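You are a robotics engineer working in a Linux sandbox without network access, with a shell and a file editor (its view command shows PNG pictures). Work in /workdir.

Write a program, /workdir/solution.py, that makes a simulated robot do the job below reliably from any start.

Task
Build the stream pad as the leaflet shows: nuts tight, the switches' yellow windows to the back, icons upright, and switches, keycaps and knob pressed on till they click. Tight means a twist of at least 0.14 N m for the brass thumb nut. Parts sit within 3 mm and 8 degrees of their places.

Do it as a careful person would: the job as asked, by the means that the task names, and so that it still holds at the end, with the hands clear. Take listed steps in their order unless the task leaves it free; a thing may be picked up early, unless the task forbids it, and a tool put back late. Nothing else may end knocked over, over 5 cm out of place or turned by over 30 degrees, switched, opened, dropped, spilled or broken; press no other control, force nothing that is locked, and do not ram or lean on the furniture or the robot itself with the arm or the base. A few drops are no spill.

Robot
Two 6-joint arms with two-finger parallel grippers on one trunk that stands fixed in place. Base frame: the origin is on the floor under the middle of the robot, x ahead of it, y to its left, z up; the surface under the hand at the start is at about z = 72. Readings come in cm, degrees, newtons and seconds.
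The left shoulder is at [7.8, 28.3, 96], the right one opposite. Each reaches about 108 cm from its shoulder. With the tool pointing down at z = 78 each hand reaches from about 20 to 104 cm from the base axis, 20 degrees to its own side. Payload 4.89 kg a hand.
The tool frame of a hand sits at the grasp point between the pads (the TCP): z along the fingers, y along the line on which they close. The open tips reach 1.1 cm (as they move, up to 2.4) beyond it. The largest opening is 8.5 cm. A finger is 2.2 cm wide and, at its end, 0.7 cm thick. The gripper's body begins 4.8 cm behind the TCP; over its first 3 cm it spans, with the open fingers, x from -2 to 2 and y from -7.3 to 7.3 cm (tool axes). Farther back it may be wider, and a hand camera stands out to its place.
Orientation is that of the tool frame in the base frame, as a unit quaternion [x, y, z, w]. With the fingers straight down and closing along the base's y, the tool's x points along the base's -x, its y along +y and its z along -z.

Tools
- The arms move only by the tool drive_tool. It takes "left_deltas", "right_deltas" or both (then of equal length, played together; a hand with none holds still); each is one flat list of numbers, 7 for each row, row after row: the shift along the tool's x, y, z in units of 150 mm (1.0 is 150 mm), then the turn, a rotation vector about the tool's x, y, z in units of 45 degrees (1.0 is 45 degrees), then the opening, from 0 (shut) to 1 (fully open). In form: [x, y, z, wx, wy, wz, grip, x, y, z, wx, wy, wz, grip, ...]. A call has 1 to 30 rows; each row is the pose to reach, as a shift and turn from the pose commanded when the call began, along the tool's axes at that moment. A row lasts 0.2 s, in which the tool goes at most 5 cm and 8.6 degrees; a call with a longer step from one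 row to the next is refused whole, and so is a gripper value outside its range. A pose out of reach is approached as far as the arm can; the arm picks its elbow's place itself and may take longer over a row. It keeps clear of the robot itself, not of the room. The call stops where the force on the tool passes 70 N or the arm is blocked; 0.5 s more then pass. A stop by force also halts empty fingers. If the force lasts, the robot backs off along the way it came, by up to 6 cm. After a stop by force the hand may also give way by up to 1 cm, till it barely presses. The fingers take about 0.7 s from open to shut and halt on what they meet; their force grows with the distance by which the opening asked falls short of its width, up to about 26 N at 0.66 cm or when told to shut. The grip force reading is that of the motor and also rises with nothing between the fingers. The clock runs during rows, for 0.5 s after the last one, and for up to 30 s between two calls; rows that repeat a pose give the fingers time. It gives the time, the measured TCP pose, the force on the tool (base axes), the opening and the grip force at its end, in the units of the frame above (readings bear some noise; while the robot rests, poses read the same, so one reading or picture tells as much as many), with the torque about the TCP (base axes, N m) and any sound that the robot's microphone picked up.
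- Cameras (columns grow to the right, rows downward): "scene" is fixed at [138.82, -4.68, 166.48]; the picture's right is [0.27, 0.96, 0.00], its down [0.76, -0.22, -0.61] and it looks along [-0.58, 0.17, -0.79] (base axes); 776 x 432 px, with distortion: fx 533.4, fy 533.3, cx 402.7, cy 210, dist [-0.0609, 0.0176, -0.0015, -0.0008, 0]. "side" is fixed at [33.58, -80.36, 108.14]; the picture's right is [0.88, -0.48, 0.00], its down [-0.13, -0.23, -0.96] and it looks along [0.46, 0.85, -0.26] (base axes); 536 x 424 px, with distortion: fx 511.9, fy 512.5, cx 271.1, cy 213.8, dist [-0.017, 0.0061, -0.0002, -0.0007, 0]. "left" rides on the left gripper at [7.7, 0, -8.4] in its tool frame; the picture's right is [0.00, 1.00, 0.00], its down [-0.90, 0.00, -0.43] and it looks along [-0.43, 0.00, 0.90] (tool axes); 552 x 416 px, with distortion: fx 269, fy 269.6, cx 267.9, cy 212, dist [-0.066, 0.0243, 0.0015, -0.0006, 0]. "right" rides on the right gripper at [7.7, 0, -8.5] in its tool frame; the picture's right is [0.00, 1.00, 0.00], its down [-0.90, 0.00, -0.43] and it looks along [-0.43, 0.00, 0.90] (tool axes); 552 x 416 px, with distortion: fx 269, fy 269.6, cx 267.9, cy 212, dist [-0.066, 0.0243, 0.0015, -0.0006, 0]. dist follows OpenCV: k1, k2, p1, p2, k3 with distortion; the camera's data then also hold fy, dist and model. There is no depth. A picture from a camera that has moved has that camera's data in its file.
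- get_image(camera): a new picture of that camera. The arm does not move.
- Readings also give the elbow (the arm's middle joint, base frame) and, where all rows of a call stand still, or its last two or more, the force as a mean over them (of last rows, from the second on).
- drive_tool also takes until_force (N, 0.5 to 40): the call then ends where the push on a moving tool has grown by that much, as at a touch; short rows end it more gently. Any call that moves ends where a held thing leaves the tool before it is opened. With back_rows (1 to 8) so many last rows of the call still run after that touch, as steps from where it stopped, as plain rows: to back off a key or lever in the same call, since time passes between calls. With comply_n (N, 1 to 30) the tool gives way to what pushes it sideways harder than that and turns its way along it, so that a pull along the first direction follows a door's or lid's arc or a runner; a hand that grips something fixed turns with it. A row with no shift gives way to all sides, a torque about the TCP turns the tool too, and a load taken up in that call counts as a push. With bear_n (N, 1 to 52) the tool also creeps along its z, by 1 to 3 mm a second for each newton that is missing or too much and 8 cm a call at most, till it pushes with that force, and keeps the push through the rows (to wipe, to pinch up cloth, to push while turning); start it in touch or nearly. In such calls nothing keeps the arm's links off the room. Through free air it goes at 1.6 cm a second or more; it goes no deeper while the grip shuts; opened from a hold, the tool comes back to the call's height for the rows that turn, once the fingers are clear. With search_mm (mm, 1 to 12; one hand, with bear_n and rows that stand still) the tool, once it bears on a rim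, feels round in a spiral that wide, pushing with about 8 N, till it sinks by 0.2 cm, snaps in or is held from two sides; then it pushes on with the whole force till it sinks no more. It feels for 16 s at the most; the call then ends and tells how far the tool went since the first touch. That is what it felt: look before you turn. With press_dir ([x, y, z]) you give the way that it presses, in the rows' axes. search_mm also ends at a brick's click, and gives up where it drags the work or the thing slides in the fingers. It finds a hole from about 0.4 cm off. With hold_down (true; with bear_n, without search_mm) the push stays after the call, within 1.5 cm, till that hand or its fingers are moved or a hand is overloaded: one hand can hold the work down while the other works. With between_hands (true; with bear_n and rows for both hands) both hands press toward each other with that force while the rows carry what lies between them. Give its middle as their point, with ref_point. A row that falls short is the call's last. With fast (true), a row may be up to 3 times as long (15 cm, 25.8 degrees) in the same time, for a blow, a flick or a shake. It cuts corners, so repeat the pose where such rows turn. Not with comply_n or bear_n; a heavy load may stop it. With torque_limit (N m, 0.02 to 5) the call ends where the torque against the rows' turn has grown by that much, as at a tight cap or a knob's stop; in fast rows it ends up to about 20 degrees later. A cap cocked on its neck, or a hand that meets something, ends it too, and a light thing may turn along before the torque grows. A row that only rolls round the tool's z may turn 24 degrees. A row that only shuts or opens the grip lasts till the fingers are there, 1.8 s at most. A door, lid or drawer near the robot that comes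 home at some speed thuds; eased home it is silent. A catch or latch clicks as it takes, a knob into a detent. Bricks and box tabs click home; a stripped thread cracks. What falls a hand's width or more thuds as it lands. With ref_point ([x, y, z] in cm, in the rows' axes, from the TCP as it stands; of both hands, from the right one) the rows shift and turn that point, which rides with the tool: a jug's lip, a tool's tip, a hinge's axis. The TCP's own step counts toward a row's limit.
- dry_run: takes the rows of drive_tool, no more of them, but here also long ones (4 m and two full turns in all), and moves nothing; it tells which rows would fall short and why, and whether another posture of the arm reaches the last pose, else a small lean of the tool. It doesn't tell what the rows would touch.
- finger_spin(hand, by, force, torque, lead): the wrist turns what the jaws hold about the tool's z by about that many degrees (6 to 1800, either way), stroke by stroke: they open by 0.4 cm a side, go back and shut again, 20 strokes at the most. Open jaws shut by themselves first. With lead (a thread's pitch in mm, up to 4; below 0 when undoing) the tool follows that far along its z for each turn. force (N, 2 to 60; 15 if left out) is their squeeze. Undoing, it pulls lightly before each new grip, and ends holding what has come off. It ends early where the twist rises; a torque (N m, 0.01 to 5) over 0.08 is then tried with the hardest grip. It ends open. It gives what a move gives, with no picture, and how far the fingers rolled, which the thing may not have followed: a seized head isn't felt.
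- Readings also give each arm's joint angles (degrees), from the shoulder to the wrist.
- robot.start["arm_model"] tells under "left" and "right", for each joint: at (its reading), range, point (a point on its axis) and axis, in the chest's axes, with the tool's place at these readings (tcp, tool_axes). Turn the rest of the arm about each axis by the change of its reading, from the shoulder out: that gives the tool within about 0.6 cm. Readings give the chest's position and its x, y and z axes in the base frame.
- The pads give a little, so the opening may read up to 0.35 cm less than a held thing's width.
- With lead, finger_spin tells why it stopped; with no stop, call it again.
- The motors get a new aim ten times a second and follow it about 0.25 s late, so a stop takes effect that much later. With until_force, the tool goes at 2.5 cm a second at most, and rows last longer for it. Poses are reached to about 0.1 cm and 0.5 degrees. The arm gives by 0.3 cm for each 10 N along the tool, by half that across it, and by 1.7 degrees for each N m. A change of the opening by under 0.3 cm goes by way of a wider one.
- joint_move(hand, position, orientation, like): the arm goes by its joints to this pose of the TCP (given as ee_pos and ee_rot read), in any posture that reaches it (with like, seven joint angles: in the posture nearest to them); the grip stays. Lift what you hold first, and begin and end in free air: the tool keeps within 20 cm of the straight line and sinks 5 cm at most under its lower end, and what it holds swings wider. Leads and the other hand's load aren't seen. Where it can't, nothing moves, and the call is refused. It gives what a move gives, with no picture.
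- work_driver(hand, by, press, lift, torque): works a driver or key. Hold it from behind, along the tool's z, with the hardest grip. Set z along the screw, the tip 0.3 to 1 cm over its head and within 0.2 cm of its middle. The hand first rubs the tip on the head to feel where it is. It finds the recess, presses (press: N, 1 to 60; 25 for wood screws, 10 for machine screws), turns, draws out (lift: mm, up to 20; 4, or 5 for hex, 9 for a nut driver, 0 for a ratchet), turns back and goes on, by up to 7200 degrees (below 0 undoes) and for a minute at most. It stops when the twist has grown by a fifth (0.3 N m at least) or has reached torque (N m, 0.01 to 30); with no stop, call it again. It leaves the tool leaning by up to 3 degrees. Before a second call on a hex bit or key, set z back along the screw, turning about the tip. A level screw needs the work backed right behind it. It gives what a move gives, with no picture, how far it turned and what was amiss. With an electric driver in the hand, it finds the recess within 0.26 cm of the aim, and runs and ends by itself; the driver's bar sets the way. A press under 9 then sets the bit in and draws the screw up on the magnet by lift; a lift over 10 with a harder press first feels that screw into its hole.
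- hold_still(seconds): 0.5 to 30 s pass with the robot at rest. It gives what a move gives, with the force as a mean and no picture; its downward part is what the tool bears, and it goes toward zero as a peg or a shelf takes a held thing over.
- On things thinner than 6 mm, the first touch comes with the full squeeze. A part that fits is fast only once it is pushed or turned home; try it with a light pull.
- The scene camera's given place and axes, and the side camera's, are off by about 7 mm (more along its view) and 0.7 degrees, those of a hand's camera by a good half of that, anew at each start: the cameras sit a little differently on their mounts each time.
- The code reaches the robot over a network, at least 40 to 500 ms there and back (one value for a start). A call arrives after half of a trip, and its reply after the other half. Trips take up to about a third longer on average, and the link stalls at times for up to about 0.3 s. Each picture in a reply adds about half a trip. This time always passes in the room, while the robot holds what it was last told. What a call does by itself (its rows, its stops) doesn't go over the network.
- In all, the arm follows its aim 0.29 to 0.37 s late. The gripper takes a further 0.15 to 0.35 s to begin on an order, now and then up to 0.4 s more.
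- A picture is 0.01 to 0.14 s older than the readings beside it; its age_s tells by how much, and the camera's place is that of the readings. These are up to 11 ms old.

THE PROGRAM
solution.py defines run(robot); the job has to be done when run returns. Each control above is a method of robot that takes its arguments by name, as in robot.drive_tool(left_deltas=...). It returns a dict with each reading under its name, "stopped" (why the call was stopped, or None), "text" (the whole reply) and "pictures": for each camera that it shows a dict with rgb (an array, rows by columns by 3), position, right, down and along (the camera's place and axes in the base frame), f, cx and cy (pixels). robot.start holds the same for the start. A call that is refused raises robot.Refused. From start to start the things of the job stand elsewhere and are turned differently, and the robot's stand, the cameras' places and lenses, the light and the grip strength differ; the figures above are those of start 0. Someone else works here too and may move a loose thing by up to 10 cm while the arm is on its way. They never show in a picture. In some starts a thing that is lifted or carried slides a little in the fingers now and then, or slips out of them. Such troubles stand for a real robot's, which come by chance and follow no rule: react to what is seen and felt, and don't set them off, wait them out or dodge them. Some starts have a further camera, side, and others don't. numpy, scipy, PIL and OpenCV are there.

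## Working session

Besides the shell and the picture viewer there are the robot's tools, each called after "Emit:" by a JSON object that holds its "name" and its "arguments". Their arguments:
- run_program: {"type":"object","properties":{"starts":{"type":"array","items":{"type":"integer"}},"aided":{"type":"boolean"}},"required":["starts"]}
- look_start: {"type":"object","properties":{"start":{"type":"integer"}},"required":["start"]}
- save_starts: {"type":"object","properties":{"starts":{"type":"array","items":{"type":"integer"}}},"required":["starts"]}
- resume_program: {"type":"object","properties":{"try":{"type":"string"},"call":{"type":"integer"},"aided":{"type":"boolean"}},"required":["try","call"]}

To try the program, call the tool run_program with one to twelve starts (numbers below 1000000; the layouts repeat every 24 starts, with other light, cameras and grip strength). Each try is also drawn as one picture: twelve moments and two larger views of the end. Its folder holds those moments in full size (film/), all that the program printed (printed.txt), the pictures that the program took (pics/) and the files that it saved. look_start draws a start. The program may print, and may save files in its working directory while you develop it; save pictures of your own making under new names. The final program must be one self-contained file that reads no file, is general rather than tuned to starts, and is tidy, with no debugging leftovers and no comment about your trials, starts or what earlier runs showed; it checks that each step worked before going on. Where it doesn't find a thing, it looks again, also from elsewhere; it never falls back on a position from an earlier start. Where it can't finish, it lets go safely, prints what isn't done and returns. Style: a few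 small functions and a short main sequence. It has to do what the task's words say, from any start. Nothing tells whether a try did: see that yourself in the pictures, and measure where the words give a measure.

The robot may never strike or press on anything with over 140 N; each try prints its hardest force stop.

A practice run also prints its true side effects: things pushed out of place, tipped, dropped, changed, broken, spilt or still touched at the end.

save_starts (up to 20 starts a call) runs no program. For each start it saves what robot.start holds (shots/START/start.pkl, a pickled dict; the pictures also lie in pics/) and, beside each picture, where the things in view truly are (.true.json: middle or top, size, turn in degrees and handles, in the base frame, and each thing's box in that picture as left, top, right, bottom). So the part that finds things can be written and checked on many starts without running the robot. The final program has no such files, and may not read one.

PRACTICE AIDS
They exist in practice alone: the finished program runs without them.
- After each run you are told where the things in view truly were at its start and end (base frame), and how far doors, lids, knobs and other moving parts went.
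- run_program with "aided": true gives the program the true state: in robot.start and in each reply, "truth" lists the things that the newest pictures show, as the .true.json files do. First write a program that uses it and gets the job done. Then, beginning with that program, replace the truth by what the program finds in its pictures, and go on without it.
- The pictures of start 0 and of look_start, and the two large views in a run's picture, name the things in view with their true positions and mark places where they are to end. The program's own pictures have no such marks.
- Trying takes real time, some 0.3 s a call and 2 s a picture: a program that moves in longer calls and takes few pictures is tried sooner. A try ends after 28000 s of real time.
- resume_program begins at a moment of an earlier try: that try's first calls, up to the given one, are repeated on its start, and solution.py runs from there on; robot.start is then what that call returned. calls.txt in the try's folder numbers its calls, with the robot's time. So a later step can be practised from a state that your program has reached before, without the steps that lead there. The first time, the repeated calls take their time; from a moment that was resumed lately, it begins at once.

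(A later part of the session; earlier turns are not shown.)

```bash
cd /workdir && cat src/h_bench.py src/i_grasp.py
```

```text
# ---------------------------------------------------------------- the workbench

# The fixed things on and by the work board, as (x, y, half length, half width, height).
FITTINGS = [(0, 22.85, 13, 0.45, 1.0), (0, 33.15, 13, 0.45, 1.0), (29, 43, 11.3, 22.5, 33)]
TRAVEL_HEIGHT = 10
SURVEY_ANGLES = [(-70, -12), (0, 5), (70, -12)]
# How far above the case's top each part's foot is when it is home.
SEAT_HEIGHTS = {"nut": 0.65, "switch": 0.16, "knob": 0.73, **dict.fromkeys(ICONS, 1.37)}


def gripper_spheres(opening):
    """The hand as spheres (x, y, z, radius) in the tool's frame."""
    tip = tip_reach(opening)
    fingers = [(x, side * (opening / 2 + y), tip - back, 0)
               for back, thickness in ((0, 0.7), (0.7, 0.8), (1.5, 1.0), (2.5, 1.5), (4.5, 2.8))
               for x in (-1.1, -0.55, 0, 0.55, 1.1) for y in (0, thickness) for side in (-1, 1)]
    body = [(0, y, -6.8, 2.4) for y in (-5.2, -2, 2, 5.2)]
    return np.array(fingers + body + [(*LENS_PLACE, 2.4), (0, 0, -10, 5.8), (0, 0, -14, 6.4), (0, 0, -19, 6.4), (0, 0, -25, 7.5)])


def clearance(boxes, spheres, place, axes):
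    """The least gap between the posed spheres and the boxes, each (x, y, yaw, half x, half y, rounding, top)."""
    centres = place + spheres[:, :3] @ axes.T
    x, y, yaw, half_x, half_y, rounding, top = boxes.T[:, :, None]
    local = (centres[:, 0] - x + 1j * (centres[:, 1] - y)) * np.exp(-1j * np.radians(yaw))
    dx, dy, above = abs(local.real) - half_x, abs(local.imag) - half_y, centres[:, 2] - top
    beside = np.hypot(np.maximum(dx, 0), np.maximum(dy, 0)) + np.minimum(np.maximum(dx, dy), 0) - rounding
    gaps = np.hypot(np.maximum(beside, 0), np.maximum(above, 0)) + np.minimum(np.maximum(beside, above), 0)
    return (gaps - spheres[:, 3]).min()


def box_on(pose, x, y, half_x, half_y, height):
    return (*(pose[0] + pose[1] @ (x, y, 0))[:2], heading(pose[1]), half_x, half_y, 0, pose[0][2] + height)


class Bench:
    """The two hands and all that they know of the things on the table."""

    def __init__(self, robot):
        self.left, self.right = self.hands = Hand(robot, "left"), Hand(robot, "right")
        self.poses = {}  # of the slabs that aren't on the pad
        self.layers = []  # the slabs on the pad
        self.loose = []  # the small parts that lie about
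        self.fitted = {}  # the small parts on the pad, as (kind, spot): by how much each stands proud
        self.records = {}  # of the pad and the holder: views of it in good order, and its pose then
        self.mishaps = []  # the places where something went wrong
        self.busy = None  # the hand that isn't parked

    @property
    def level(self):
        """The height of the work board's top."""
        return self.poses[BOARD][0][2] if self.poses else 72.9

    def berth(self, slab):
        place, axes = self.poses[BOARD]
        return place + axes @ (*BERTHS[slab], slab.rise), axes

    def seat(self, kind, spot):
        """A part as it sits or is to sit on the pad."""
        place, axes = self.poses[CASE]
        height = SEAT_HEIGHTS[kind] + self.fitted.get((kind, spot), 0) + SHAPES[kind].height / 2
        return Part(kind, place + axes @ (*spot, height), axes)

    @property
    def unlatched(self):
        """How many of the parts on the pad have yet to click, or have popped out since."""
        return sum(kind != "nut" for kind, _ in self.fitted) - self.left.clicks - self.right.clicks

    @property
    def stack(self):
        return sum(layer.thickness for layer in self.layers)

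    def fixtures(self, without=None):
        """The table, what belongs on it and the pad as far as it is built, as boxes."""
        rows = [(0, 0, 0, 999, 999, 0, self.level - BOARD.thickness)]
        rows += [box_on(pose, 0, 0, *slab.half, abs(pose[1][2, :2]) @ slab.half) for slab, pose in self.poses.items()
                 if slab is not without]
        if self.poses:
            rows += [box_on(self.poses[BOARD], *fitting) for fitting in FITTINGS]
            rows += [box_on(self.poses[CASE], 0, 0, *PLATE.half, self.stack)]
        return np.array(rows + [self.seat(*job).box for job in self.fitted])

    def boxes(self, without=None):
        """All that a hand must keep clear of."""
        rows = [part.box for part in self.loose if part is not without]
        if self.poses:
            rows += [box_on(self.poses[CASE], *pin, 0.3, 0.3, 2.05) for pin in STUDS + KEYS[:len(self.layers) > 0]]
        return np.r_[self.fixtures(without), np.reshape(rows, (-1, 7))]

    def floor(self, place):
        """The height of what lies under a point."""
        return max(box[6] for box in self.fixtures() if clearance(box[None], np.zeros((1, 4)), place * (1, 1, 0), DOWN) < 0)

    def park(self, hand):
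        if hand.aim[0][2] < self.level + TRAVEL_HEIGHT:
            hand.move(np.r_[hand.aim[0][:2], self.level + TRAVEL_HEIGHT], brisk=True)
        hand.move(np.r_[56, hand.base[1] * 1.2, self.level + 25], DOWN, brisk=True)

    def go(self, hand, place, axes):
        """Take a hand to a pose, just high enough over what is in the way. The other hand makes room first."""
        if self.busy is not hand:
            self.park(self.left if hand is self.right else self.right)
            self.busy = hand
        spheres, boxes = np.r_[gripper_spheres(hand.opening), np.reshape(hand.load, (-1, 4))], self.boxes()
        for height in self.level + np.array([0, 6.5, 8, TRAVEL_HEIGHT]):
            start, end = (np.r_[p[:2], max(p[2], height)] for p in (hand.aim[0], place))
            if all(clearance(boxes, spheres, *pose) > 0.9 for pose in hand.line((start, hand.aim[1]), (end, axes), 1)):
                break
        for pose in ((start, hand.aim[1]), (end, axes), (place, axes)):
            if np.linalg.norm(hand.aim[0] - pose[0]) > 0.01 or not np.allclose(hand.aim[1], pose[1]):
                hand.move(*pose, brisk=not len(hand.load))

    def within_reach(self, hand, place, axes):
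        raised = np.r_[place[:2], max(place[2], self.level + TRAVEL_HEIGHT)]
        return hand.reaches(place, axes) and hand.reaches(raised, axes)

    def viewpoint(self, hand, target, yaw, pitch=0, distance=16.5):
        """A free pose that shows the target, turned by about yaw from the arm's heading; it leans out if it must."""
        outward = unit((target - hand.base) * (1, 1, 0))
        spheres, boxes = gripper_spheres(FULL_OPENING), self.boxes()
        for lean, more in itertools.product((0, 12, 24, 36, 48), (0, 2.5, 5)):
            turned = np.degrees(np.arctan2(outward[1], outward[0])) + np.clip(yaw * (1 + lean / 30), -140, 140)
            pose = aim_camera(target, turn(lean * np.cross(outward, Z)) @ tool_axes(turned, pitch), distance + more)
            if self.within_reach(hand, *pose) and clearance(boxes, spheres, *pose) > 1.3:
                return pose
        return None

    def views(self, hand, target, angles, distance=16.5):
        """Pictures of a point from each (yaw, pitch) that the hand can take up."""
        hand.opening, views = FULL_OPENING, []
        for yaw, pitch in angles:
            pose = self.viewpoint(hand, target, yaw, pitch, distance)
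            if pose:
                self.go(hand, *pose)
                views.append(hand.look())
        if not views:
            raise Trouble("no view of that place")
        return views

    def nearer_hand(self, place):
        return min(self.hands, key=lambda hand: np.linalg.norm(place - hand.base) - 4 * (hand is self.busy))

    def scan(self, x=80, pitch=-LENS_TILT):
        """Pictures from above, in a row along the table."""
        views = []
        for hand, side, stops in ((self.right, -1, (-7, -21, -35, -49)), (self.left, 1, (0, 14, 28, 42, 56))):
            hand.opening = FULL_OPENING
            for y in stops:
                pose = aim_camera(np.array([x, y + (x - 80) * 0.7, self.level]), tool_axes(90 * side, pitch), 26)
                if self.within_reach(hand, *pose):
                    self.go(hand, *pose)
                    views.append(hand.look())
        return views

    def calibrate(self, hand, slab):
        """Make a hand's camera exact by looking at a slab from all sides. Returns where that puts the board."""
        angles = [(-135, 10), (-80, -35), (-25, 8), (25, -30), (80, 10), (135, -25)]
        for _ in range(2):
            miss, pose = fit_mount(self.views(hand, self.poses[slab][0], angles, 20), slab, self.poses[slab])
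            if miss < 0.4:
                self.poses[slab] = pose
                return pose[0] - self.poses[BOARD][1] @ (*BERTHS[slab], slab.rise)
            hand.mount[:] = 0
        raise Trouble(f"the {hand.name} camera's views don't agree")

    def set_up(self):
        """Find the board and the things on it."""
        views = self.scan()
        self.poses[BOARD] = spot(views, BOARD, np.array([80, 5, self.level]), (30, 58), 0.3)[1]
        self.poses.update({slab: self.berth(slab) for slab in BERTHS})
        middle = np.mean([self.calibrate(self.left, PLATE), self.calibrate(self.right, HOLDER)], axis=0)
        self.poses[BOARD] = refine(views, BOARD, (middle, self.poses[BOARD][1]), reaches=(4, 2.5, 1.5))[1]
        log("! board", middle, self.poses[BOARD][0], heading(self.poses[BOARD][1]))
        self.poses.update({slab: self.berth(slab) for slab in (CASE, TRAY, *LAYERS)})
        self.records[HOLDER] = self.survey(HOLDER), self.poses[HOLDER]
        self.take_stock(views)

    def add(self, parts):
        """List the parts that aren't known yet, the likeliest first."""
        for part in sorted(filter(None, parts), key=lambda part: -part.score):
            known = self.loose + [self.seat(*job) for job in self.fitted if job[0] == part.kind]
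            if all(np.linalg.norm(other.place - part.place) > 1.2 for other in known):
                self.loose.append(part)

    def take_stock(self, views):
        """List the loose parts that the views show on the board and the table."""
        seen = []
        for view in views:
            for place in blobs(view, self.level + 0.4):
                height, eye = self.floor(place) + 0.7, view.pose[0]
                if height < self.level + 1.8:
                    seen.append(recognise([view], place + (place - eye) * (height - place[2]) / (place - eye)[2], (X, Y)))
        self.add(seen)

    def setbacks(self, part):
        """How often something has gone wrong at a part's place."""
        return sum(part.distance(place) < 2 for place in self.mishaps)

    def examine(self, guess):
        """Look at a listed part and its neighbours from close by. Returns what truly lies there."""
        hand, twist = self.nearer_hand(guess.place), (0, 40, -40)[self.setbacks(guess) % 3]
        angles = [(twist - 55, 0), (twist + 55, 0)]
        views = self.views(hand, guess.place, angles[::1 if hand.posture(*hand.aim)[2] > 0 else -1])
        for old in [part for part in self.loose if part.distance(guess.place) < 4.5]:
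            self.loose.remove(old)
            if stands_out(views, np.r_[old.place[:2], self.floor(old.place)]):
                part = recognise(views, old.place)
                if part and all(map(part.shows_in, views)):
                    self.add([self.straightened(part, views)])
                elif old is not guess:
                    self.add([old])
        return next((part for part in self.loose if part.distance(guess.place) < 1.3), None)

    def straightened(self, part, views):
        """The part standing upright on what is under it, if the views bear that out; else as it is."""
        middle = np.r_[part.place[:2], self.floor(part.place) + part.shape.height / 2]
        score, place, axes = fit_upright([Sight(view, middle) for view in views], part.shape, middle)
        upright = score > (0.75 if part.tilt < 9 else 0.93) * part.score and abs(place[2] - part.place[2]) < 0.5
        return Part(part.kind, place, axes, part.score) if upright else part

    def searches(self, kind):
        """Search ever more widely for a part, and yield after each search the kinds that are worth a close look."""
        yield [kind]
        self.take_stock(self.scan())
        yield [kind]
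        yield SHAPES
        for x in (70, 88, 60):
            self.take_stock(self.scan(x))
            yield [kind]

    def find(self, kind):
        """A loose part of that kind, measured from close by."""
        for kinds in self.searches(kind):
            guesses = [part for part in self.loose if part.kind in kinds]
            for guess in sorted(guesses, key=lambda part: (part.kind != kind, self.setbacks(part) > 1, -part.score)):
                part = self.examine(guess)
                log("! examined", guess.kind, guess.place, "%.1f" % guess.score, "->", part and part.kind) if not part or part.kind != kind else None
                if part and part.kind == kind:
                    return part
        raise Trouble(f"no {kind} is to be seen")

    def locate(self, slab):
        """Measure a slab where it was last known. If it isn't there, search round that place from higher up."""
        last = pose = self.poses[slab]
        for distance in (26, 34, 42, None):
            views = self.views(self.left, pose[0], SURVEY_ANGLES, 19)
            share, pose = max((fit_slab(views, slab, pose, (reach, 3, 1.5)) for reach in (4, 9)), key=lambda fit: fit[0])
            log("! locate", round(share, 2), pose[0], turn_vector(pose[1]))
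            if share > (0.25 if slab is CASE else 0.33):
                self.poses[slab] = pose
                return views
            if distance:
                views = self.views(self.left, last[0], [(-20, -12), (-100, -12), (60, -12)], distance)
                topmost = self.layers[-1] if slab is CASE and self.layers else slab
                share, pose = search_slab(views, slab, topmost, last[0], self.level)
                log("! searched", round(share, 2), pose[0], turn_vector(pose[1]))
        raise Trouble("a piece of the pad isn't to be seen")

    def track_pad(self, views):
        """Follow the pad, which a push may shift, by the rims of the plate, its holes and what is on it."""
        rims = {hole[:2]: hole for hole in KEY_HOLES[1:]}
        for kind, spot in self.fitted:
            half, height, _ = SHAPES[kind].rims[0]
            height += SEAT_HEIGHTS[kind] + self.fitted[kind, spot] - self.stack
            rims[spot] = *spot, height, half, not SHAPES[kind].square
        place, axes = self.poses[CASE]
        pad = Slab((*PLATE.half * 2, 0), 0, PLATE.colour, rims.values())
        fits = [refine(views, pad, (place + self.stack * Z, axes), reaches=(reach, 2.5, 1.5)) for reach in (3, 6, 12)]
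        share, (top, axes) = max(fits, key=lambda fit: fit[0])
        log("! pad", round(share, 2), top - place - self.stack * Z, round(heading(axes), 2))
        if share < 0.3:
            raise Trouble("the pad isn't where it was")
        self.poses[CASE] = top - self.stack * Z, axes

    def survey(self, slab):
        """Views of the pad or the holder, each paired with the one on record from the same place."""
        if slab is CASE:
            views = self.locate(CASE)
            self.track_pad(views)
        else:
            views = self.views(self.right, self.poses[slab][0], SURVEY_ANGLES, 19)
        earlier, was = self.records.get(slab, ([], None))
        for view in views if earlier else ():
            carried = [old.carried(was, self.poses[slab]) for old in earlier]
            view.before = min(carried, key=lambda old: np.linalg.norm(old.pose[0] - view.pose[0]))
        return views

    def stray(self, slab):
        """A part that has come to lie on or against the pad or the holder, if there is one."""
        views, (middle, axes) = self.survey(slab), self.poses[slab]
        for place in newcomers(views, middle):
            part = recognise(views, place, strictness=0) or Part("switch", place, axes)
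            log("! newcomer", part.kind, part.place, "tilt %.0f score %.1f" % (part.tilt, part.score))
            if (abs((part.place - middle) @ axes)[:2] < slab.half + 2.2).all() and self.setbacks(part) < 4:
                self.loose = [other for other in self.loose if other.distance(part.place) > 1.2] + [part]
                return part
        return None


# ---------------------------------------------------------------- taking things up

# How far above a part's foot the fingertips hold it for fitting.
GRIP_HEIGHTS = {"nut": 0.55, "switch": 0.74, "knob": 1.15, **dict.fromkeys(ICONS, 0.6)}
# How far above its seat a part that misses it meets the pad, and how far above it is let go.
APPROACHES = {"nut": (1.4, 0.2), "switch": (0.5, 0.24), "knob": (1.1, 0.7), **dict.fromkeys(ICONS, (0.42, 0.25))}


class Grasp:
    """A hand's hold on a thing: the thing's pose in the tool's frame, and the opening with which to reach for it."""

    def __init__(self, hand, offset, axes, opening):
        self.hand, self.offset, self.axes, self.opening = hand, np.array(offset, float), axes, opening

    def tool_for(self, place, axes):
        tool = axes @ self.axes.T
        return place - tool @ self.offset, tool

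    def held_at(self, place, axes):
        return place + axes @ self.offset, axes @ self.axes


def room(bench, grasp, pose, boxes, opening):
    """The gap that the hand leaves to all else when it holds the thing at a pose; far below zero out of reach."""
    tool = grasp.tool_for(*pose)
    return clearance(boxes, gripper_spheres(opening), *tool) if bench.within_reach(grasp.hand, *tool) else -9


def closings(part, rough=False):
    """Yields the ways to close on a part: the tool's yaw, the part's axes once squeezed, and its width till then.

    Rough ones take no heed of its faces, and leave it to the part to turn between the fingers.
    """
    if rough:
        normals = turn(np.outer(np.arange(0, 360, 22.5), Z)) @ X
    elif part.shape.square:
        normals = np.r_[part.axes.T[:2], -part.axes.T[:2]]
    else:
        level = unit(np.cross(Z, part.axes[:, 2]) + 0.01 * X)
        normals = turn(np.outer(np.arange(0, 360, 30 if part.tilt < 15 else 180), Z)) @ level
    for normal in normals:
        across = unit(normal * (1, 1, 0))
        if angle_between(normal, across) < 46:
            width = 2 * abs(part.shape.points @ part.axes.T @ across).max()
            yield np.degrees(np.arctan2(-across[0], across[1])), turn(swing(normal, across)) @ part.axes, width


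def fitting_grasp(bench, part, seat):
    """The best grasp from straight above with which one hand can take the part to its seat, if there is one."""
    boxes, best = bench.boxes(part), (0, None)
    depth = tip_reach(1.7) + GRIP_HEIGHTS[part.kind] - part.shape.height / 2
    holds = [(0, 0), (-0.3, 0), (0.3, 0), (0, 0.12)] if part.shape.square else [(0, 0)]
    goals = [seat.axes] if part.shape.square else seat.axes @ turn(np.outer(np.arange(0, 360, 45), Z))
    for hand, (yaw, axes, width), (aside, higher), gap in itertools.product(bench.hands, closings(part), holds, (1.3, 0.5)):
        grasp = Grasp(hand, (aside, 0, depth + higher), tool_axes(yaw).T @ axes, width + gap)
        here = room(bench, grasp, (part.place, axes), boxes, grasp.opening)
        for goal in goals if here > 0.12 else ():
            there = room(bench, grasp, (seat.place + APPROACHES[part.kind][1] * Z, goal), boxes, width)
            rolls = [abs(hand.posture(*grasp.tool_for(*pose))[2]) for pose in ((part.place, axes), (seat.place, goal))]
            worth = 3 + min(here, 0.4) + 3 * min(there, 0.3) + 0.3 * gap - 2 * abs(aside) - sum(rolls) / 700
            worth += 0.3 * (hand is bench.busy) - higher * (1.5 if part.kind in ICONS else 9)
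            if there > -0.3 and worth > best[0]:
                best = worth, (grasp, axes, goal)
    return best[1]


def righting_grasps(bench, part, rough):
    """Yields grasps that may lean, each with its worth, the part's axes in it and the tool's pitch for setting down."""
    boxes, pitches = bench.boxes(part), (-30, 0, 30) if rough else range(-56, 33, 8)
    boxes = boxes[np.hypot(*(boxes[:, :2] - part.place[:2]).T) < 25 + np.hypot(*boxes[:, 3:5].T)]
    for hand, (yaw, axes, width), pitch in itertools.product(bench.hands, closings(part, rough), pitches):
        tool, (ahead, _, up) = tool_axes(yaw, pitch), turn(-yaw * Z) @ axes[:, 2]
        lean = np.degrees(np.arctan2(ahead, up))
        end_pitch = 0 if rough else np.clip(pitch + lean, -58, 34)
        left = 180 if rough else abs(pitch + lean - end_pitch)
        if not bench.within_reach(hand, part.place - 2.4 * tool[:, 2], tool):
            continue
        for aside, cover, gap in itertools.product((0, -0.35, 0.35, -0.7, 0.7), (0.35, 0.1, -0.15), (1.0, 0.4, 1.6)[:2 + rough]):
            grasp = Grasp(hand, (aside, 0, tip_reach(1.7) - cover), tool.T @ axes, width + gap)
            here = min(room(bench, grasp, (part.place, axes), boxes, opening) for opening in (width, width + gap))
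            end_tool = tool_axes(0, end_pitch)
            foot = (part.shape.points @ grasp.axes.T + grasp.offset) @ end_tool[2]
            drop = max(foot.min() - (gripper_spheres(width)[:, :3] @ end_tool[2]).min(), 0)
            worth = 8 * min(here, 0.2) + 0.4 * gap + 1.5 * cover - 0.7 * abs(aside) - 4 * drop - width
            if here > -0.3:
                yield worth - left / 12 - (abs(pitch) + abs(end_pitch)) / 150, grasp, axes, end_pitch


def pick_up(bench, grasp, pose, still_there, widths):
    """Close the hand on the thing at that pose and lift it. The grasp is corrected for where the tool came to rest."""
    hand, (place, axes) = grasp.hand, grasp.tool_for(*pose)
    hand.opening = grasp.opening
    bench.go(hand, place + 3 * Z, axes)
    hand.settle(place + 1.8 * Z, axes, 0.1)
    if still_there and not still_there(hand.look()):
        raise Trouble("it has been moved")
    if hand.feel(place + 0.1 * Z - hand.pose[0], 4, 0.3):
        hand.move(hand.aim[0] + 0.1 * Z)
        if hand.pose[0][2] > place[2] + 0.75:
            hand.move(place + 3 * Z)
            raise Trouble("the fingers met something on the way down")
    else:
        hand.settle(place, axes, 0.07)
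    hand.grip(0)
    grasp.offset = hand.pose[1].T @ (pose[0] - hand.pose[0]) * (1, 0, 1)
    if not widths[0] < hand.width < widths[1]:
        hand.let_go(1, 3)
        raise Trouble("the grip missed")
    hand.move(place + 2.5 * Z)


def take_part(bench, part, grasp, axes, rough=False):
    bench.loose.remove(part)
    try:
        pick_up(bench, grasp, (part.place, axes), None if rough else part.shows_in, (0.7, 2.7))
    except Trouble:
        bench.loose.append(part)
        raise
    grasp.hand.load = [(*grasp.offset, 1.1)]


def clear_spot(bench, part, grasp, pitch):
    """A pose for the held part on a free patch of the board that both hands can reach, with the tool at that pitch."""
    boxes, (middle, board_axes), options = bench.boxes(), bench.poses[BOARD], []
    for x, y, yaw in itertools.product(range(-11, 12, 3), range(-24, 19, 3), range(-135, 136, 45)):
        axes = tool_axes(yaw, pitch) @ grasp.axes
        place = middle + board_axes @ (x, y, -(part.shape.points @ axes[2]).min())
        free = clearance(boxes[boxes[:, 6] > bench.level + 0.1], np.zeros((1, 4)), place, DOWN)
        if free > 3 and all(bench.within_reach(hand, place + 2 * Z, DOWN) for hand in (grasp.hand, bench.left)):
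            gap = room(bench, grasp, (place + 0.8 * Z, axes), boxes, 4)
            roll = abs(grasp.hand.posture(*grasp.tool_for(place, axes))[2])
            way = np.linalg.norm(place - grasp.hand.aim[0])
            options.append((min(free, 6) + 5 * min(gap, 0.3) - way / 20 - roll / 200, place, axes))
    return max(options, key=lambda option: option[0])[1:]


def set_down(bench, part, grasp, pitch=0):
    """Put the held part on a free patch of the board."""
    hand, pose = grasp.hand, clear_spot(bench, part, grasp, pitch)
    place, axes = grasp.tool_for(*pose)
    bench.go(hand, place + 2.5 * Z, axes)
    hand.move(place + 1.0 * Z)
    hand.feel(-1.6 * Z, 2, 0.12)
    bench.loose.append(Part(part.kind, *pose, score=9))
    hand.let_go(1.5, 3)


def bring_in(bench, part, rough=False):
    """Move a part that lies tipped, hemmed in or far off to where it can be taken from straight above."""
    options = list(righting_grasps(bench, part, rough)) or list(righting_grasps(bench, part, not rough))
    if not options:
        bench.loose.remove(part)
        raise Trouble(f"no way to grip the {part.kind}")
    whims = np.random.default_rng(len(bench.mishaps)).normal(0, 0.3 * bench.setbacks(part), len(options))
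    _, grasp, axes, pitch = options[np.argmax(whims + [option[0] for option in options])]
    log("! bring in", grasp.hand.name, grasp.offset, round(grasp.opening, 2), "tool y z", grasp.tool_for(part.place, axes)[1].T[1:].ravel(), "end", pitch, "room %.2f" % room(bench, grasp, (part.place, axes), bench.boxes(part), grasp.opening))
    take_part(bench, part, grasp, axes, rough)
    set_down(bench, part, grasp, pitch)


def fetch(bench, kind, spot):
    """Take up a part of that kind, upright and ready for its seat. Returns it, the grasp and its turn on the seat."""
    for attempt in range(6):
        part, seat = bench.find(kind), bench.seat(kind, spot)
        log("! found", kind, part.place, "tilt %.0f yaw %.0f score %.1f" % (part.tilt, heading(part.axes), part.score))
        well_seen = attempt > 0 or part.score > 1.8 * LEAST_SCORE[kind] or kind != "switch"
        plan = fitting_grasp(bench, part, seat) if part.tilt < 1 and well_seen else None
        if plan:
            take_part(bench, part, *plan[:2])
            return part, plan[0], seat.axes.T @ plan[2]
        bring_in(bench, part)
    raise Trouble(f"the {kind} won't stand upright")
```

```bash
cd /workdir && cat src/j_steps.py src/k_main.py
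```

```text
# ---------------------------------------------------------------- the steps of the leaflet

def stacked(bench, slab):
    """The pose of the next layer on the pad."""
    place, axes = bench.poses[CASE]
    return place + (bench.stack + slab.thickness) * Z, axes


def layer_grasp(bench, slab):
    """A grasp across a layer, as near its middle as there is room, with the fingertips a little below it."""
    pose, boxes, options = bench.poses[slab], bench.boxes(slab), []
    for aside, below, opening in itertools.product((0, 2, -2, 4, -4, 5.5, -5.5), (0.3, 0.15, 0), (7, 6.1)):
        grasp = Grasp(bench.left, (aside, 0, tip_reach(5.4) - slab.thickness - below), tool_axes(90).T, opening)
        gap = room(bench, grasp, pose, boxes, opening)
        options.append((5 * min(gap, 0.3) + 2 * below + 0.2 * opening - 0.15 * abs(aside), grasp))
    return max(options, key=lambda option: option[0])[1]


def lower_layer(bench, slab, grasp):
    """Lower the held layer over the studs. Returns whether it went."""
    hand = grasp.hand
    for _ in range(3):
        place, axes = grasp.tool_for(*stacked(bench, slab))
        bench.go(hand, place + 3.5 * Z, axes)
        view = hand.look()
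        (place, axes), tool = grasp.held_at(*view.tool), view.tool[1]
        fits = [refine([view], slab, (place + shift * tool[:, 0], axes), tool.T, tool.T[1:], (8, 3, 1.5)) for shift in (0, -0.6, 0.6)]
        share, held = max(fits, key=lambda fit: fit[0])
        log("! in hand", round(share, 2), tool.T @ (held[0] - place), turn_vector(held[1] @ axes.T))
        if share < 0.3:
            return False
        grasp.offset, grasp.axes = tool.T @ (held[0] - view.tool[0]), tool.T @ held[1]
        place, axes = grasp.tool_for(*stacked(bench, slab))
        hand.settle(place + 2.3 * Z, axes)
        hand.feel(-2.5 * Z, 5)
        log("! height", hand.pose[0] - place)
        if hand.pose[0][2] > place[2] + 0.8:
            hand.search()
            log("! height", hand.pose[0] - place)
        if hand.pose[0][2] < place[2] + 0.8:
            return True
    return False


def lay(bench, slab):
    """Put a layer on the pad and see that it lies flat there."""
    bench.locate(CASE)
    bench.locate(slab)
    pose, grasp = bench.poses[slab], layer_grasp(bench, slab)
    hand, went = grasp.hand, False
    pick_up(bench, grasp, pose, lambda view: refine([view], slab, pose, reaches=(2,))[0] > 0.15, (4.6, 5.8))
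    del bench.poses[slab]
    hand.load = [(x + grasp.offset[0], y, grasp.offset[2], 0.4) for x in range(-8, 9, 2) for y in (-2.5, 0, 2.5)]
    try:
        went = lower_layer(bench, slab, grasp)
        if not went:
            place, axes = grasp.tool_for(*bench.berth(slab))
            bench.go(hand, place + 1.5 * Z, axes)
            hand.feel(-2 * Z, 3)
    finally:
        (place, axes), height = grasp.held_at(*hand.pose), (stacked(bench, slab) if went else bench.berth(slab))[0][2]
        bench.poses[slab] = np.r_[place[:2], height], turn(heading(axes) * Z)
    hand.let_go(1.4, 4)
    bench.locate(slab)
    (place, axes), home = bench.poses[slab], stacked(bench, slab)[0]
    if np.linalg.norm((place - home)[:2]) > 1.5 or abs(place[2] - home[2]) > 0.25 or angle_between(axes[:, 2], Z) > 2.5:
        raise Trouble("the layer doesn't lie flat on the pad")
    del bench.poses[slab]
    bench.poses[CASE] = np.r_[place[:2], bench.poses[CASE][0][2]], turn(heading(axes) * Z)
    bench.layers.append(slab)


def has_slid(grasp, part, view):
    """Whether the held part shows anywhere else between the fingers than where it was gripped."""
    (place, axes), shifts = grasp.held_at(*view.tool), ticks(1.2, 0.05)
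    places = place + np.outer(shifts, view.tool[1][:, 0])
    scores = Sight(view, place, shaded=True).score(part.shape, places, np.tile(axes, (len(shifts), 1, 1)))
    log("! hold %.2f %.2f %.2f" % (shifts[scores.argmax()], scores.max(), scores[abs(shifts) < 0.17].max()))
    keep("hold", kind=part.kind, expected=(place, axes))
    return scores.max() > scores[abs(shifts) < 0.17].max() + 0.15


def lower_onto(bench, part, grasp, spot, spin):
    """Lower the held part into the mouth of its seat. It isn't pushed home, since the fingers could tug it out again."""
    hand, (rim, depth), is_top = grasp.hand, APPROACHES[part.kind], part.kind not in ("nut", "switch")

    def seated_tool():
        seat = bench.seat(part.kind, spot)
        return grasp.tool_for(seat.place, seat.axes @ spin)

    def is_in():
        log("! height", hand.pose[0] - place, bench.unlatched)
        if is_top and bench.unlatched > 0:
            raise Trouble("a switch popped out")
        return hand.pose[0][2] < place[2] + (rim + depth) / 2

    place, axes = seated_tool()
    bench.go(hand, place + (rim + 1.6) * Z, axes)
    view = hand.look()
    if has_slid(grasp, part, view):
        raise Trouble("it slid in the fingers")
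    bench.track_pad([view])
    place, axes = seated_tool()
    for aside in 0.14 * np.array([0 * X, X, -X, Y, -Y] if is_top else [0 * X]):
        hand.settle(place + aside + (rim + 0.25) * Z, axes)
        hand.sink(place[2] + depth, 5 if part.kind == "switch" else 2.5)
        if is_in():
            return
        if is_top:
            hand.move(hand.aim[0] + 0.3 * Z)
    if not is_top:
        hand.search()
    if not is_in():
        raise Trouble(f"the {part.kind} won't go in")


def bring_to_seat(bench, kind, spot):
    """Fetch a part and lower it onto the pad. Returns the hand, which still holds it."""
    part, grasp, spin = fetch(bench, kind, spot)
    try:
        lower_onto(bench, part, grasp, spot, spin)
    except Trouble as trouble:
        log("! trouble while holding:", trouble)
        if grasp.hand.load:
            set_down(bench, part, grasp)
        raise
    return grasp.hand


def screw_on(bench, spot):
    """Put a nut on a stud and spin it down till the twist asked for is reached."""
    hand = bring_to_seat(bench, "nut", spot)
    hand.let_go(1, 0)
    hand.settle(np.r_[hand.pose[0][:2], bench.seat("nut", spot).place[2] + tip_reach(2.2) + 0.3], hand.aim[1])
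    for _ in range(5):
        text = hand.call("finger_spin", hand=hand.name, by=1200, lead=0.8, torque=0.2)
        hand.aim = hand.pose
        if "rose to the torque" in text:
            hand.let_go(0.5, 3)
            bench.fitted["nut", spot] = 0
            del bench.records[CASE]
            return
    hand.let_go(0.5, 3)
    raise Trouble("the nut doesn't get tight")


def press(bench, kind, spot, force):
    """Press on a part with the shut fingertips."""
    hand, seat = bench.left, bench.seat(kind, spot)
    place = seat.place + (seat.shape.height / 2 + tip_reach(0)) * Z
    turns = [tool_axes(heading(seat.axes) + yaw) for yaw in (0, 90, 180, 270)]
    axes = min((axes for axes in turns if hand.reaches(place, axes)), key=lambda axes: -np.trace(axes.T @ hand.aim[1]))
    hand.opening = 0
    bench.go(hand, place + 1.8 * Z, axes)
    hand.settle(place + 0.7 * Z, axes, 0.15)
    hand.feel(-(1.1 + 0.035 * force + bench.fitted[kind, spot]) * Z, force, 0.15)
    log("! pressed", kind, spot, force, hand.pose[0] - place, "unlatched", bench.unlatched)
    hand.move(place + 1.8 * Z)


def click_home(bench):
    """Press the loose parts on the pad, and if need be the bare switches again, till all have been heard to click."""
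    for force in (8, 15, 24):
        topmost = {spot: kind for kind, spot in bench.fitted}
        jobs = [(kind, spot) for spot, kind in topmost.items() if kind == "switch" or bench.fitted[kind, spot]]
        for job in sorted(jobs, key=lambda job: -bench.fitted[job]):
            unlatched = bench.unlatched
            if unlatched > 0:
                press(bench, *job, force)
            if bench.unlatched < unlatched or unlatched <= 0:
                bench.fitted[job] = 0
    if bench.unlatched > 0:
        raise Trouble("a part on the pad doesn't click")


def sits_right(views, seat):
    """Whether the views show a part on its seat, and the right way round."""
    score, place, axes = fit_upright([Sight(view, seat.place) for view in views], seat.shape, seat.place)
    askew = abs(wrap(heading(axes) - heading(seat.axes))) * seat.shape.square
    log("! sits", seat.kind, "%.2f" % score, place - seat.place, "%.0f" % askew)
    keep("sits", kind=seat.kind, seat=(seat.place, seat.axes))
    return score > 0.5 * LEAST_SCORE[seat.kind] and seat.distance(place) < 0.4 and askew < 25


def plug_in(bench, kind, spot):
    """Put a part on its seat and see that it sits right. A keycap or the knob is also pressed home."""
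    is_top = kind != "switch"
    if is_top:
        click_home(bench)
    bring_to_seat(bench, kind, spot).let_go(0.4, 3)
    bench.fitted[kind, spot] = 0.45 if kind == "knob" else 0.15
    try:
        views = bench.survey(CASE)
        if not sits_right(views, bench.seat(kind, spot)):
            raise Trouble(f"the {kind} doesn't sit right")
        if is_top and bench.unlatched > 1:
            raise Trouble("a switch popped out")
        if is_top:
            click_home(bench)
    except Trouble:
        del bench.fitted[kind, spot]
        raise
    bench.records[CASE] = views, bench.poses[CASE]


# ---------------------------------------------------------------- the job

# Within the front row, the order leaves the fingers a free pair of sides on all keycaps but one.
KEYCAPS = [("yellow", KEYS[1]), ("orange", KEYS[2]), ("red", KEYS[3]),
           ("purple", KEYS[5]), ("green", KEYS[7]), ("blue", KEYS[6]), ("pink", KEYS[4])]
SWITCHES = [("switch", key) for _, key in KEYCAPS]


def put_down(hand):
    """Lower what a hand may still hold till it rests on something, and let it go."""
    if hand.load:
        hand.feel(-12 * Z, 3, 0.45)
        hand.let_go(1.5, 3)


def recover(bench):
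    """After a trouble, clear the pad and the holder of stray parts and look at everything anew."""
    put_down(bench.busy)
    if CASE in bench.records:
        for slab in (CASE, HOLDER):
            for _ in range(3):
                part = bench.stray(slab)
                if not part:
                    break
                bring_in(bench, part, rough=True)
        bench.take_stock(bench.scan())


def persist(bench, step, *arguments):
    """Do a step, and try again if it goes wrong."""
    for attempt in range(8):
        try:
            if attempt:
                recover(bench)
            return step(bench, *arguments)
        except Trouble as trouble:
            log("! TROUBLE", trouble, bench.busy.pose[0])
            bench.mishaps.append(bench.busy.pose[0])
            reason = trouble
    raise Failure(reason)


def record_pad(bench):
    bench.records[CASE] = bench.survey(CASE), bench.poses[CASE]


def build(bench):
    for slab in LAYERS[len(bench.layers):]:
        checkpoint(bench)
        persist(bench, lay, slab)
    if CASE not in bench.records:
        persist(bench, record_pad)
    for stud in STUDS[len(bench.fitted):]:
        log("! ===== nut")
        checkpoint(bench)
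        persist(bench, screw_on, stud)
        persist(bench, record_pad)
    for job in [*SWITCHES, *KEYCAPS, ("knob", KEYS[0])]:
        if job not in bench.fitted:
            log("! =====", *job)
            checkpoint(bench)
            persist(bench, plug_in, *job)
    for hand in bench.hands:
        bench.park(hand)


def run(robot):
    bench = Bench(robot)
    restore(bench) or persist(bench, Bench.set_up)
    keep('state',mounts={h.name:h.mount.copy() for h in bench.hands})
    build(bench)
```

```bash
cd /workdir && cat dbg.py inject.py mk.sh rep.sh last.sh ed.py e25.py; cat lib.py | head -80
```

```text
# ==== development harness
import pickle as _pickle, time as _time, traceback as _tb
np.set_printoptions(suppress=True,precision=2,linewidth=220)
_F=open('log.txt','w'); _P=open('log.pkl','wb'); _T0=_time.time(); _CAP=globals().get('_CAP',4500); _OFFSET=globals().get('_OFFSET',0)
def log(*a): print(*a,file=_F,flush=True)
def keep(tag,**k): _pickle.dump(dict(tag=tag,**k),_P); _P.flush()
def _pack(v): return dict(v.__dict__,rgb=cv2.imencode('.jpg',v.rgb,[cv2.IMWRITE_JPEG_QUALITY,97,cv2.IMWRITE_JPEG_SAMPLING_FACTOR,cv2.IMWRITE_JPEG_SAMPLING_FACTOR_444])[1],before=None)
def _unpack(d):
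    v=View.__new__(View); v.__dict__.update(d,rgb=cv2.imdecode(d['rgb'],1)); return v
class Spy:
    def __init__(s,robot):
        s._r=robot; s.start=robot.start; s.Refused=robot.Refused; s.last=robot.start; s.n=0; s.truth=robot.start.get('truth'); s.w={}
        if 'arm_model' not in s.start or 'left_ee_pos' not in s.start:
            s.n=1; s.start={**robot.hold_still(seconds=.5),'arm_model':robot.start.get('arm_model') or _ARM}
    def __getattr__(s,name):
        def call(**k):
            if _time.time()-_T0>_CAP: raise TimeoutError('wall cap')
            r=getattr(s._r,name)(**k); s.n+=1
            if name=='get_image':
                s.truth=r.get('truth')
                keep('pic',n=s.n,cam=k['camera'],pic=r['pictures'][k['camera']],truth=s.truth,r={a:b for a,b in s.last.items() if a not in('pictures','truth','text')}); log(s.n,'pic',k['camera'],*[l for l in r['text'].split('\n') if 'heard' in l])
            elif name!='dry_run':
                s.last=r
                h=k.get('hand') or ('left' if 'left_deltas' in k else 'right')
                extra=[l[:130] for l in r['text'].split('\n') if not l.startswith(('t:','left_','right_','chest')) and 'joints allow' not in l and 'changed by as much' not in l]
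                opts={a:b for a,b in k.items() if not a.endswith('deltas') and a not in('fast','hand')}
                F=np.array(r[h+'_contact_force']); w=r[h+'_grip_width']
                mark='!' if extra or opts or r['stopped'] or np.linalg.norm(F)>3 or abs(w-s.w.get(h,w))>.05 else ' '
                s.w[h]=w
                log(s.n,mark,h[0],'t%.0f'%r['t'],opts or '',np.array(r[h+'_ee_pos']),'F',F,'w',w,'STOP' if r['stopped'] else '',*extra)
            return r
        return call
def truths(robot,cam='scene'):
    robot.get_image(camera=cam); t=robot.truth; return (t['things'] if isinstance(t,dict) else t) or []
_run=run
def run(robot):
    try: _run(Spy(robot))
    except Exception:
        log('! '+_tb.format_exc()); print(_tb.format_exc().splitlines()[-1])
    finally:
        log('! wall %.0f cpu %.0f'%(_time.time()-_T0,_time.process_time()))
def checkpoint(b):
    names={globals()[n]:n for n in 'BOARD CASE HOLDER TRAY CIRCUIT FOAM PLATE'.split()}
    keep('check',n=b.left.robot.n,poses={names[s]:p for s,p in b.poses.items()},loose=[(p.kind,p.place,p.axes,p.score) for p in b.loose],fitted=dict(b.fitted),records={names[s]:([_pack(v) for v in V],p) for s,(V,p) in b.records.items()},layers=[names[s] for s in b.layers],
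         hands={h.name:dict(mount=h.mount.copy(),bias=h.bias,biases=list(h.biases),aim=h.aim,opening=h.opening,clicks=h.clicks) for h in b.hands},busy=b.busy.name,mishaps=list(b.mishaps))
    log('! checkpoint',b.left.robot.n)
def restore(b):
    if not _RESUME: return False
    c=_pickle.loads(_RESUME)
    b.poses={globals()[n]:p for n,p in c['poses'].items()}; b.loose=[Part(*p) for p in c['loose']]; b.mishaps=c.get('mishaps',[]); b.layers=[globals()[n] for n in c['layers']]
    b.fitted=c['fitted'] if isinstance(c['fitted'],dict) else {(k,tuple(s)):0 for k,s in c['fitted']}
    b.records={globals()[n]:([_unpack(v) for v in V],p) for n,(V,p) in c.get('records',{}).items()}
    for h in b.hands: h.__dict__.update(c['hands'][h.name])
    b.busy=getattr(b,c['busy']); b.left.robot.n+=c['n']+_OFFSET
    return True
# deliberate drops, to practise recovery
_rng=None; _DROP=globals().get('_DROP',(.12,.1))
def _chance(bench,p):
    global _rng
    if _rng is None: _rng=np.random.default_rng(int(abs(bench.poses[BOARD][0][:2].sum())*1e4))
    return _rng.random()<p
def zs(bench,tag):
    c=bench.poses[CASE][0]
    log('! Z',tag,'unlatched',bench.unlatched,[(x['name'][:3],*np.round(np.array(x['centre'][:2])-c[:2],1).tolist(),x['centre'][2],x['tilt'],round(x['yaw'])) for x in truths(bench.left.robot) if abs(x['centre'][0]-c[0])<7 and abs(x['centre'][1]-c[1])<12 and (tag=='end' or (x['centre'][2] not in (75.4,74.8,75.1,75.8,75.5,76.3) or x['tilt']>2) or x['centre'][2]==75.4 and 'switch' in x['name'])])
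_lower_onto,_lower_layer,_persist,_build=lower_onto,lower_layer,persist,build
def lower_onto(bench,part,grasp,spot,spin):
    if _chance(bench,_DROP[0]):
        hand=grasp.hand; seat=bench.seat(part.kind,spot); place,axes=grasp.tool_for(seat.place,seat.axes@spin)
        to=bench.poses[CASE][0]+[_rng.uniform(-5.5,5.5),_rng.uniform(-10.5,10.5),0]
        bench.go(hand,np.r_[to[:2],bench.level+8],axes@turn(_rng.uniform(-20,20)*Z)); hand.load=[]; hand.grip(3)
        log('! DROPPED',part.kind,to-bench.poses[CASE][0]); bench.park(hand); zs(bench,'dropped')
        raise Trouble('deliberate drop')
    _lower_onto(bench,part,grasp,spot,spin)
def lower_layer(bench,slab,grasp):
    if _chance(bench,_DROP[1]):
        hand=grasp.hand; place,axes=grasp.tool_for(*stacked(bench,slab)); u=_rng.uniform(0,1); to=hand.aim[0]*u+place*(1-u)
        bench.go(hand,np.r_[to[:2],bench.level+8],axes); hand.load=[]; hand.grip(7); log('! DROPPED layer %.2f'%u)
        log('! T',[(x['name'][:9],x['centre'],x['tilt'],x['yaw']) for x in truths(bench.left.robot) if 'pla' in x['name'] or 'pad' in x['name']])
        raise Trouble('deliberate drop')
    return _lower_layer(bench,slab,grasp)
def build(bench):
    try: _build(bench)
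    finally:
        global _CAP
        _CAP=1e9; zs(bench,'end')
#!/bin/bash
# usage: mk.sh [experiment.py] [rundir call] -> solution.py with the development harness
cd /workdir
python3 - "$2" "$3" > tmp/arm.py <<'P'
import pickle,sys
print('_ARM=',pickle.load(open('shots/0/start.pkl','rb'))['arm_model'])
from tools import records
print('_RESUME=',pickle.dumps([l for l in records('runs/'+sys.argv[1]) if l['tag']=='check' and l['n']==int(sys.argv[2])][0]) if sys.argv[1] else None)
P
cat src/*.py ${1:-e0.py} tmp/arm.py dbg.py > solution.py; python3 -m py_compile solution.py; python3 undefined.py; date
#!/bin/bash
# rep.sh prefix : troubles per run
for d in runs/$1_start*; do echo "== $d $(grep -a '! wall' $d/log.txt)"; grep -a '=====\|TROUBLE\|DROPPED\|pop\|Failure:\|Error' $d/log.txt | awk '/=====/{job=$3 $4 $5; next} {sub(/^! /,""); gsub(/  +/," "); print "  " job ": " substr($0,1,'${2:-105}')}' | grep -v 'TROUBLE deliberate'; done
#!/bin/bash
# last.sh dir [width] : main log lines;  add "v" as third argument for the moves too
cd /workdir; d=${1:-$(ls -d runs/* | tail -1)}; echo $d $(date +%H:%M)
if [ "$3" = v ]; then grep -a '!' $d/log.txt; else grep -a '^!\|^ *File\|Error\|Failure\|heard: [^s]\|left the tool\|blocked' $d/log.txt; fi | cut -c1-${2:-130}
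def sub(f,a,b):
    s=open(f).read(); assert s.count(a)==1,(f,a,s.count(a)); open(f,'w').write(s.replace(a,b))
def between(f,a,b,new):
    s=open(f).read(); i=s.index(a); j=s.index(b,i) if b else len(s); open(f,'w').write(s[:i]+new+s[j:])
_DROP=(.1,.08); _CAP=4500
# deliberate drops, to practise recovery
_rng=None; _DROP=globals().get('_DROP',(.12,.1))
def _chance(bench,p):
    global _rng
    if _rng is None: _rng=np.random.default_rng(int(abs(bench.poses[BOARD][0][:2].sum())*1e4))
    return _rng.random()<p
def zs(bench,tag):
    c=bench.poses[CASE][0]
    log('! Z',tag,'unlatched',bench.unlatched,[(x['name'][:3],*np.round(np.array(x['centre'][:2])-c[:2],1).tolist(),x['centre'][2],x['tilt'],round(x['yaw'])) for x in truths(bench.left.robot) if abs(x['centre'][0]-c[0])<7 and abs(x['centre'][1]-c[1])<12 and (tag=='end' or (x['centre'][2] not in (75.4,74.8,75.1,75.8,75.5,76.3) or x['tilt']>2) or x['centre'][2]==75.4 and 'switch' in x['name'])])
_lower_onto,_lower_layer,_persist,_build=lower_onto,lower_layer,persist,build
def lower_onto(bench,part,grasp,spot,spin):
    if _chance(bench,_DROP[0]):
        hand=grasp.hand; seat=bench.seat(part.kind,spot); place,axes=grasp.tool_for(seat.place,seat.axes@spin)
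        to=bench.poses[CASE][0]+[_rng.uniform(-5.5,5.5),_rng.uniform(-10.5,10.5),0]
        bench.go(hand,np.r_[to[:2],bench.level+8],axes@turn(_rng.uniform(-20,20)*Z)); hand.load=[]; hand.grip(3)
        log('! DROPPED',part.kind,to-bench.poses[CASE][0]); bench.park(hand); zs(bench,'dropped')
        raise Trouble('deliberate drop')
    _lower_onto(bench,part,grasp,spot,spin)
def lower_layer(bench,slab,grasp):
    if _chance(bench,_DROP[1]):
        hand=grasp.hand; place,axes=grasp.tool_for(*stacked(bench,slab)); u=_rng.uniform(0,1); to=hand.aim[0]*u+place*(1-u)
        bench.go(hand,np.r_[to[:2],bench.level+8],axes); hand.load=[]; hand.grip(7); log('! DROPPED layer %.2f'%u)
        log('! T',[(x['name'][:9],x['centre'],x['tilt'],x['yaw']) for x in truths(bench.left.robot) if 'pla' in x['name'] or 'pad' in x['name']])
        raise Trouble('deliberate drop')
    return _lower_layer(bench,slab,grasp)
def build(bench):
    try: _build(bench)
    finally:
        global _CAP
        _CAP=1e9; zs(bench,'end')
import glob,pickle,sys,time
exec(''.join(open(f).read() for f in sorted(glob.glob('/workdir/src/*.py'))))
from tools import sheet,records
np.set_printoptions(suppress=True,precision=2,linewidth=200)
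def load(d):
    L=list(records(d)); M={'left':np.zeros(6),'right':np.zeros(6),'scene':np.zeros(6)}
    for l in L:
        if 'pic' in l: l['v']=View(l['pic'],M[l['cam']])
    for l in L:
        if l['tag']=='state':
            for h in l['mounts']: M[h][:]=l['mounts'][h]
    return L
def bgr(a): return np.clip(a,0,255).astype(np.uint8)[...,::-1].copy()
MAN={3:dict(blue=(338,80),pink=(628,199),purple=(449,288),knob=(490,258)),4:dict(blue=(570,131),pink=(395,196),purple=(449,354),knob=(438,203)),5:dict(purple=(540,113),pink=(541,157),blue=(737,129),knob=(600,340)),13:dict(purple=(359,152),blue=(247,264),pink=(544,310),knob=(461,278)),15:dict(pink=(475,57),purple=(232,307),blue=(552,265),knob=(391,91)),20:dict(blue=(305,218),pink=(490,194),purple=(565,292),knob=(571,117))}
def things(L):
    T={}
    for l in L:
        t=l.get('truth') or []
        for x in (t['things'] if isinstance(t,dict) else t): T[(x['name'],*np.round(x['centre'][:2]))]=x
    return list(T.values())
def kindof(n): return 'switch' if 'swap' in n else 'nut' if 'nut' in n else n.split()[0] if 'keycap' in n else n
PAL=dict(ink=(0,0,0),edge=(0,255,255),black=(0,0,0),white=(255,255,255),housing=(170,170,170),steel=(200,200,255),window=(255,220,0),stem=(255,0,0),brass=(200,150,0),red=(255,0,0),orange=(255,128,0),yellow=(255,255,0),green=(0,255,0),blue=(0,80,255),purple=(160,0,255),pink=(255,150,180))
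def draw(s,shape,p,R,k=1):
    a=np.clip(s.colours*120,0,255).astype(np.uint8); b=(a*.5+40).astype(np.uint8)
    t=unit((s.eye-p)@R); vis=(shape.normals@t>0)&shape.seen[np.argmax(DIRECTIONS@t)]
    q=(shape.points@R.T+p-s.eye)@s.axes; uv=((q[:,:2]*s.range/q[:,2:]+s.HALF)/s.PIXEL+.5).astype(int).clip(0,len(a)-1)
    for (u,v),m in zip(uv[vis],shape.material[vis]): b[v,u]=PAL[shape.materials[m]]
    e=s.evidence(shape).max(0); c=np.repeat(np.clip(e*127+128,0,255)[...,None],3,2)
    return bgr(np.concatenate([x[25:-25,25:-25] for x in (a,b,c)],1))
def tiltyaw(R): return angle_between(R[:,2],Z), wrap(heading(turn(-swing(Z,R[:,2]))@R)-90)
def close():
    return [(s,t,[View(p,m) for p,m in V]) for s,t,V in pickle.load(open('/workdir/tmp/close.pkl','rb'))]
def tr(l,name):
    t=l['truth']; t=t['things'] if isinstance(t,dict) else t
    return [x for x in t if name in x['name']]
def log(*a): print(*a)
def keep(*a,**k): pass
```

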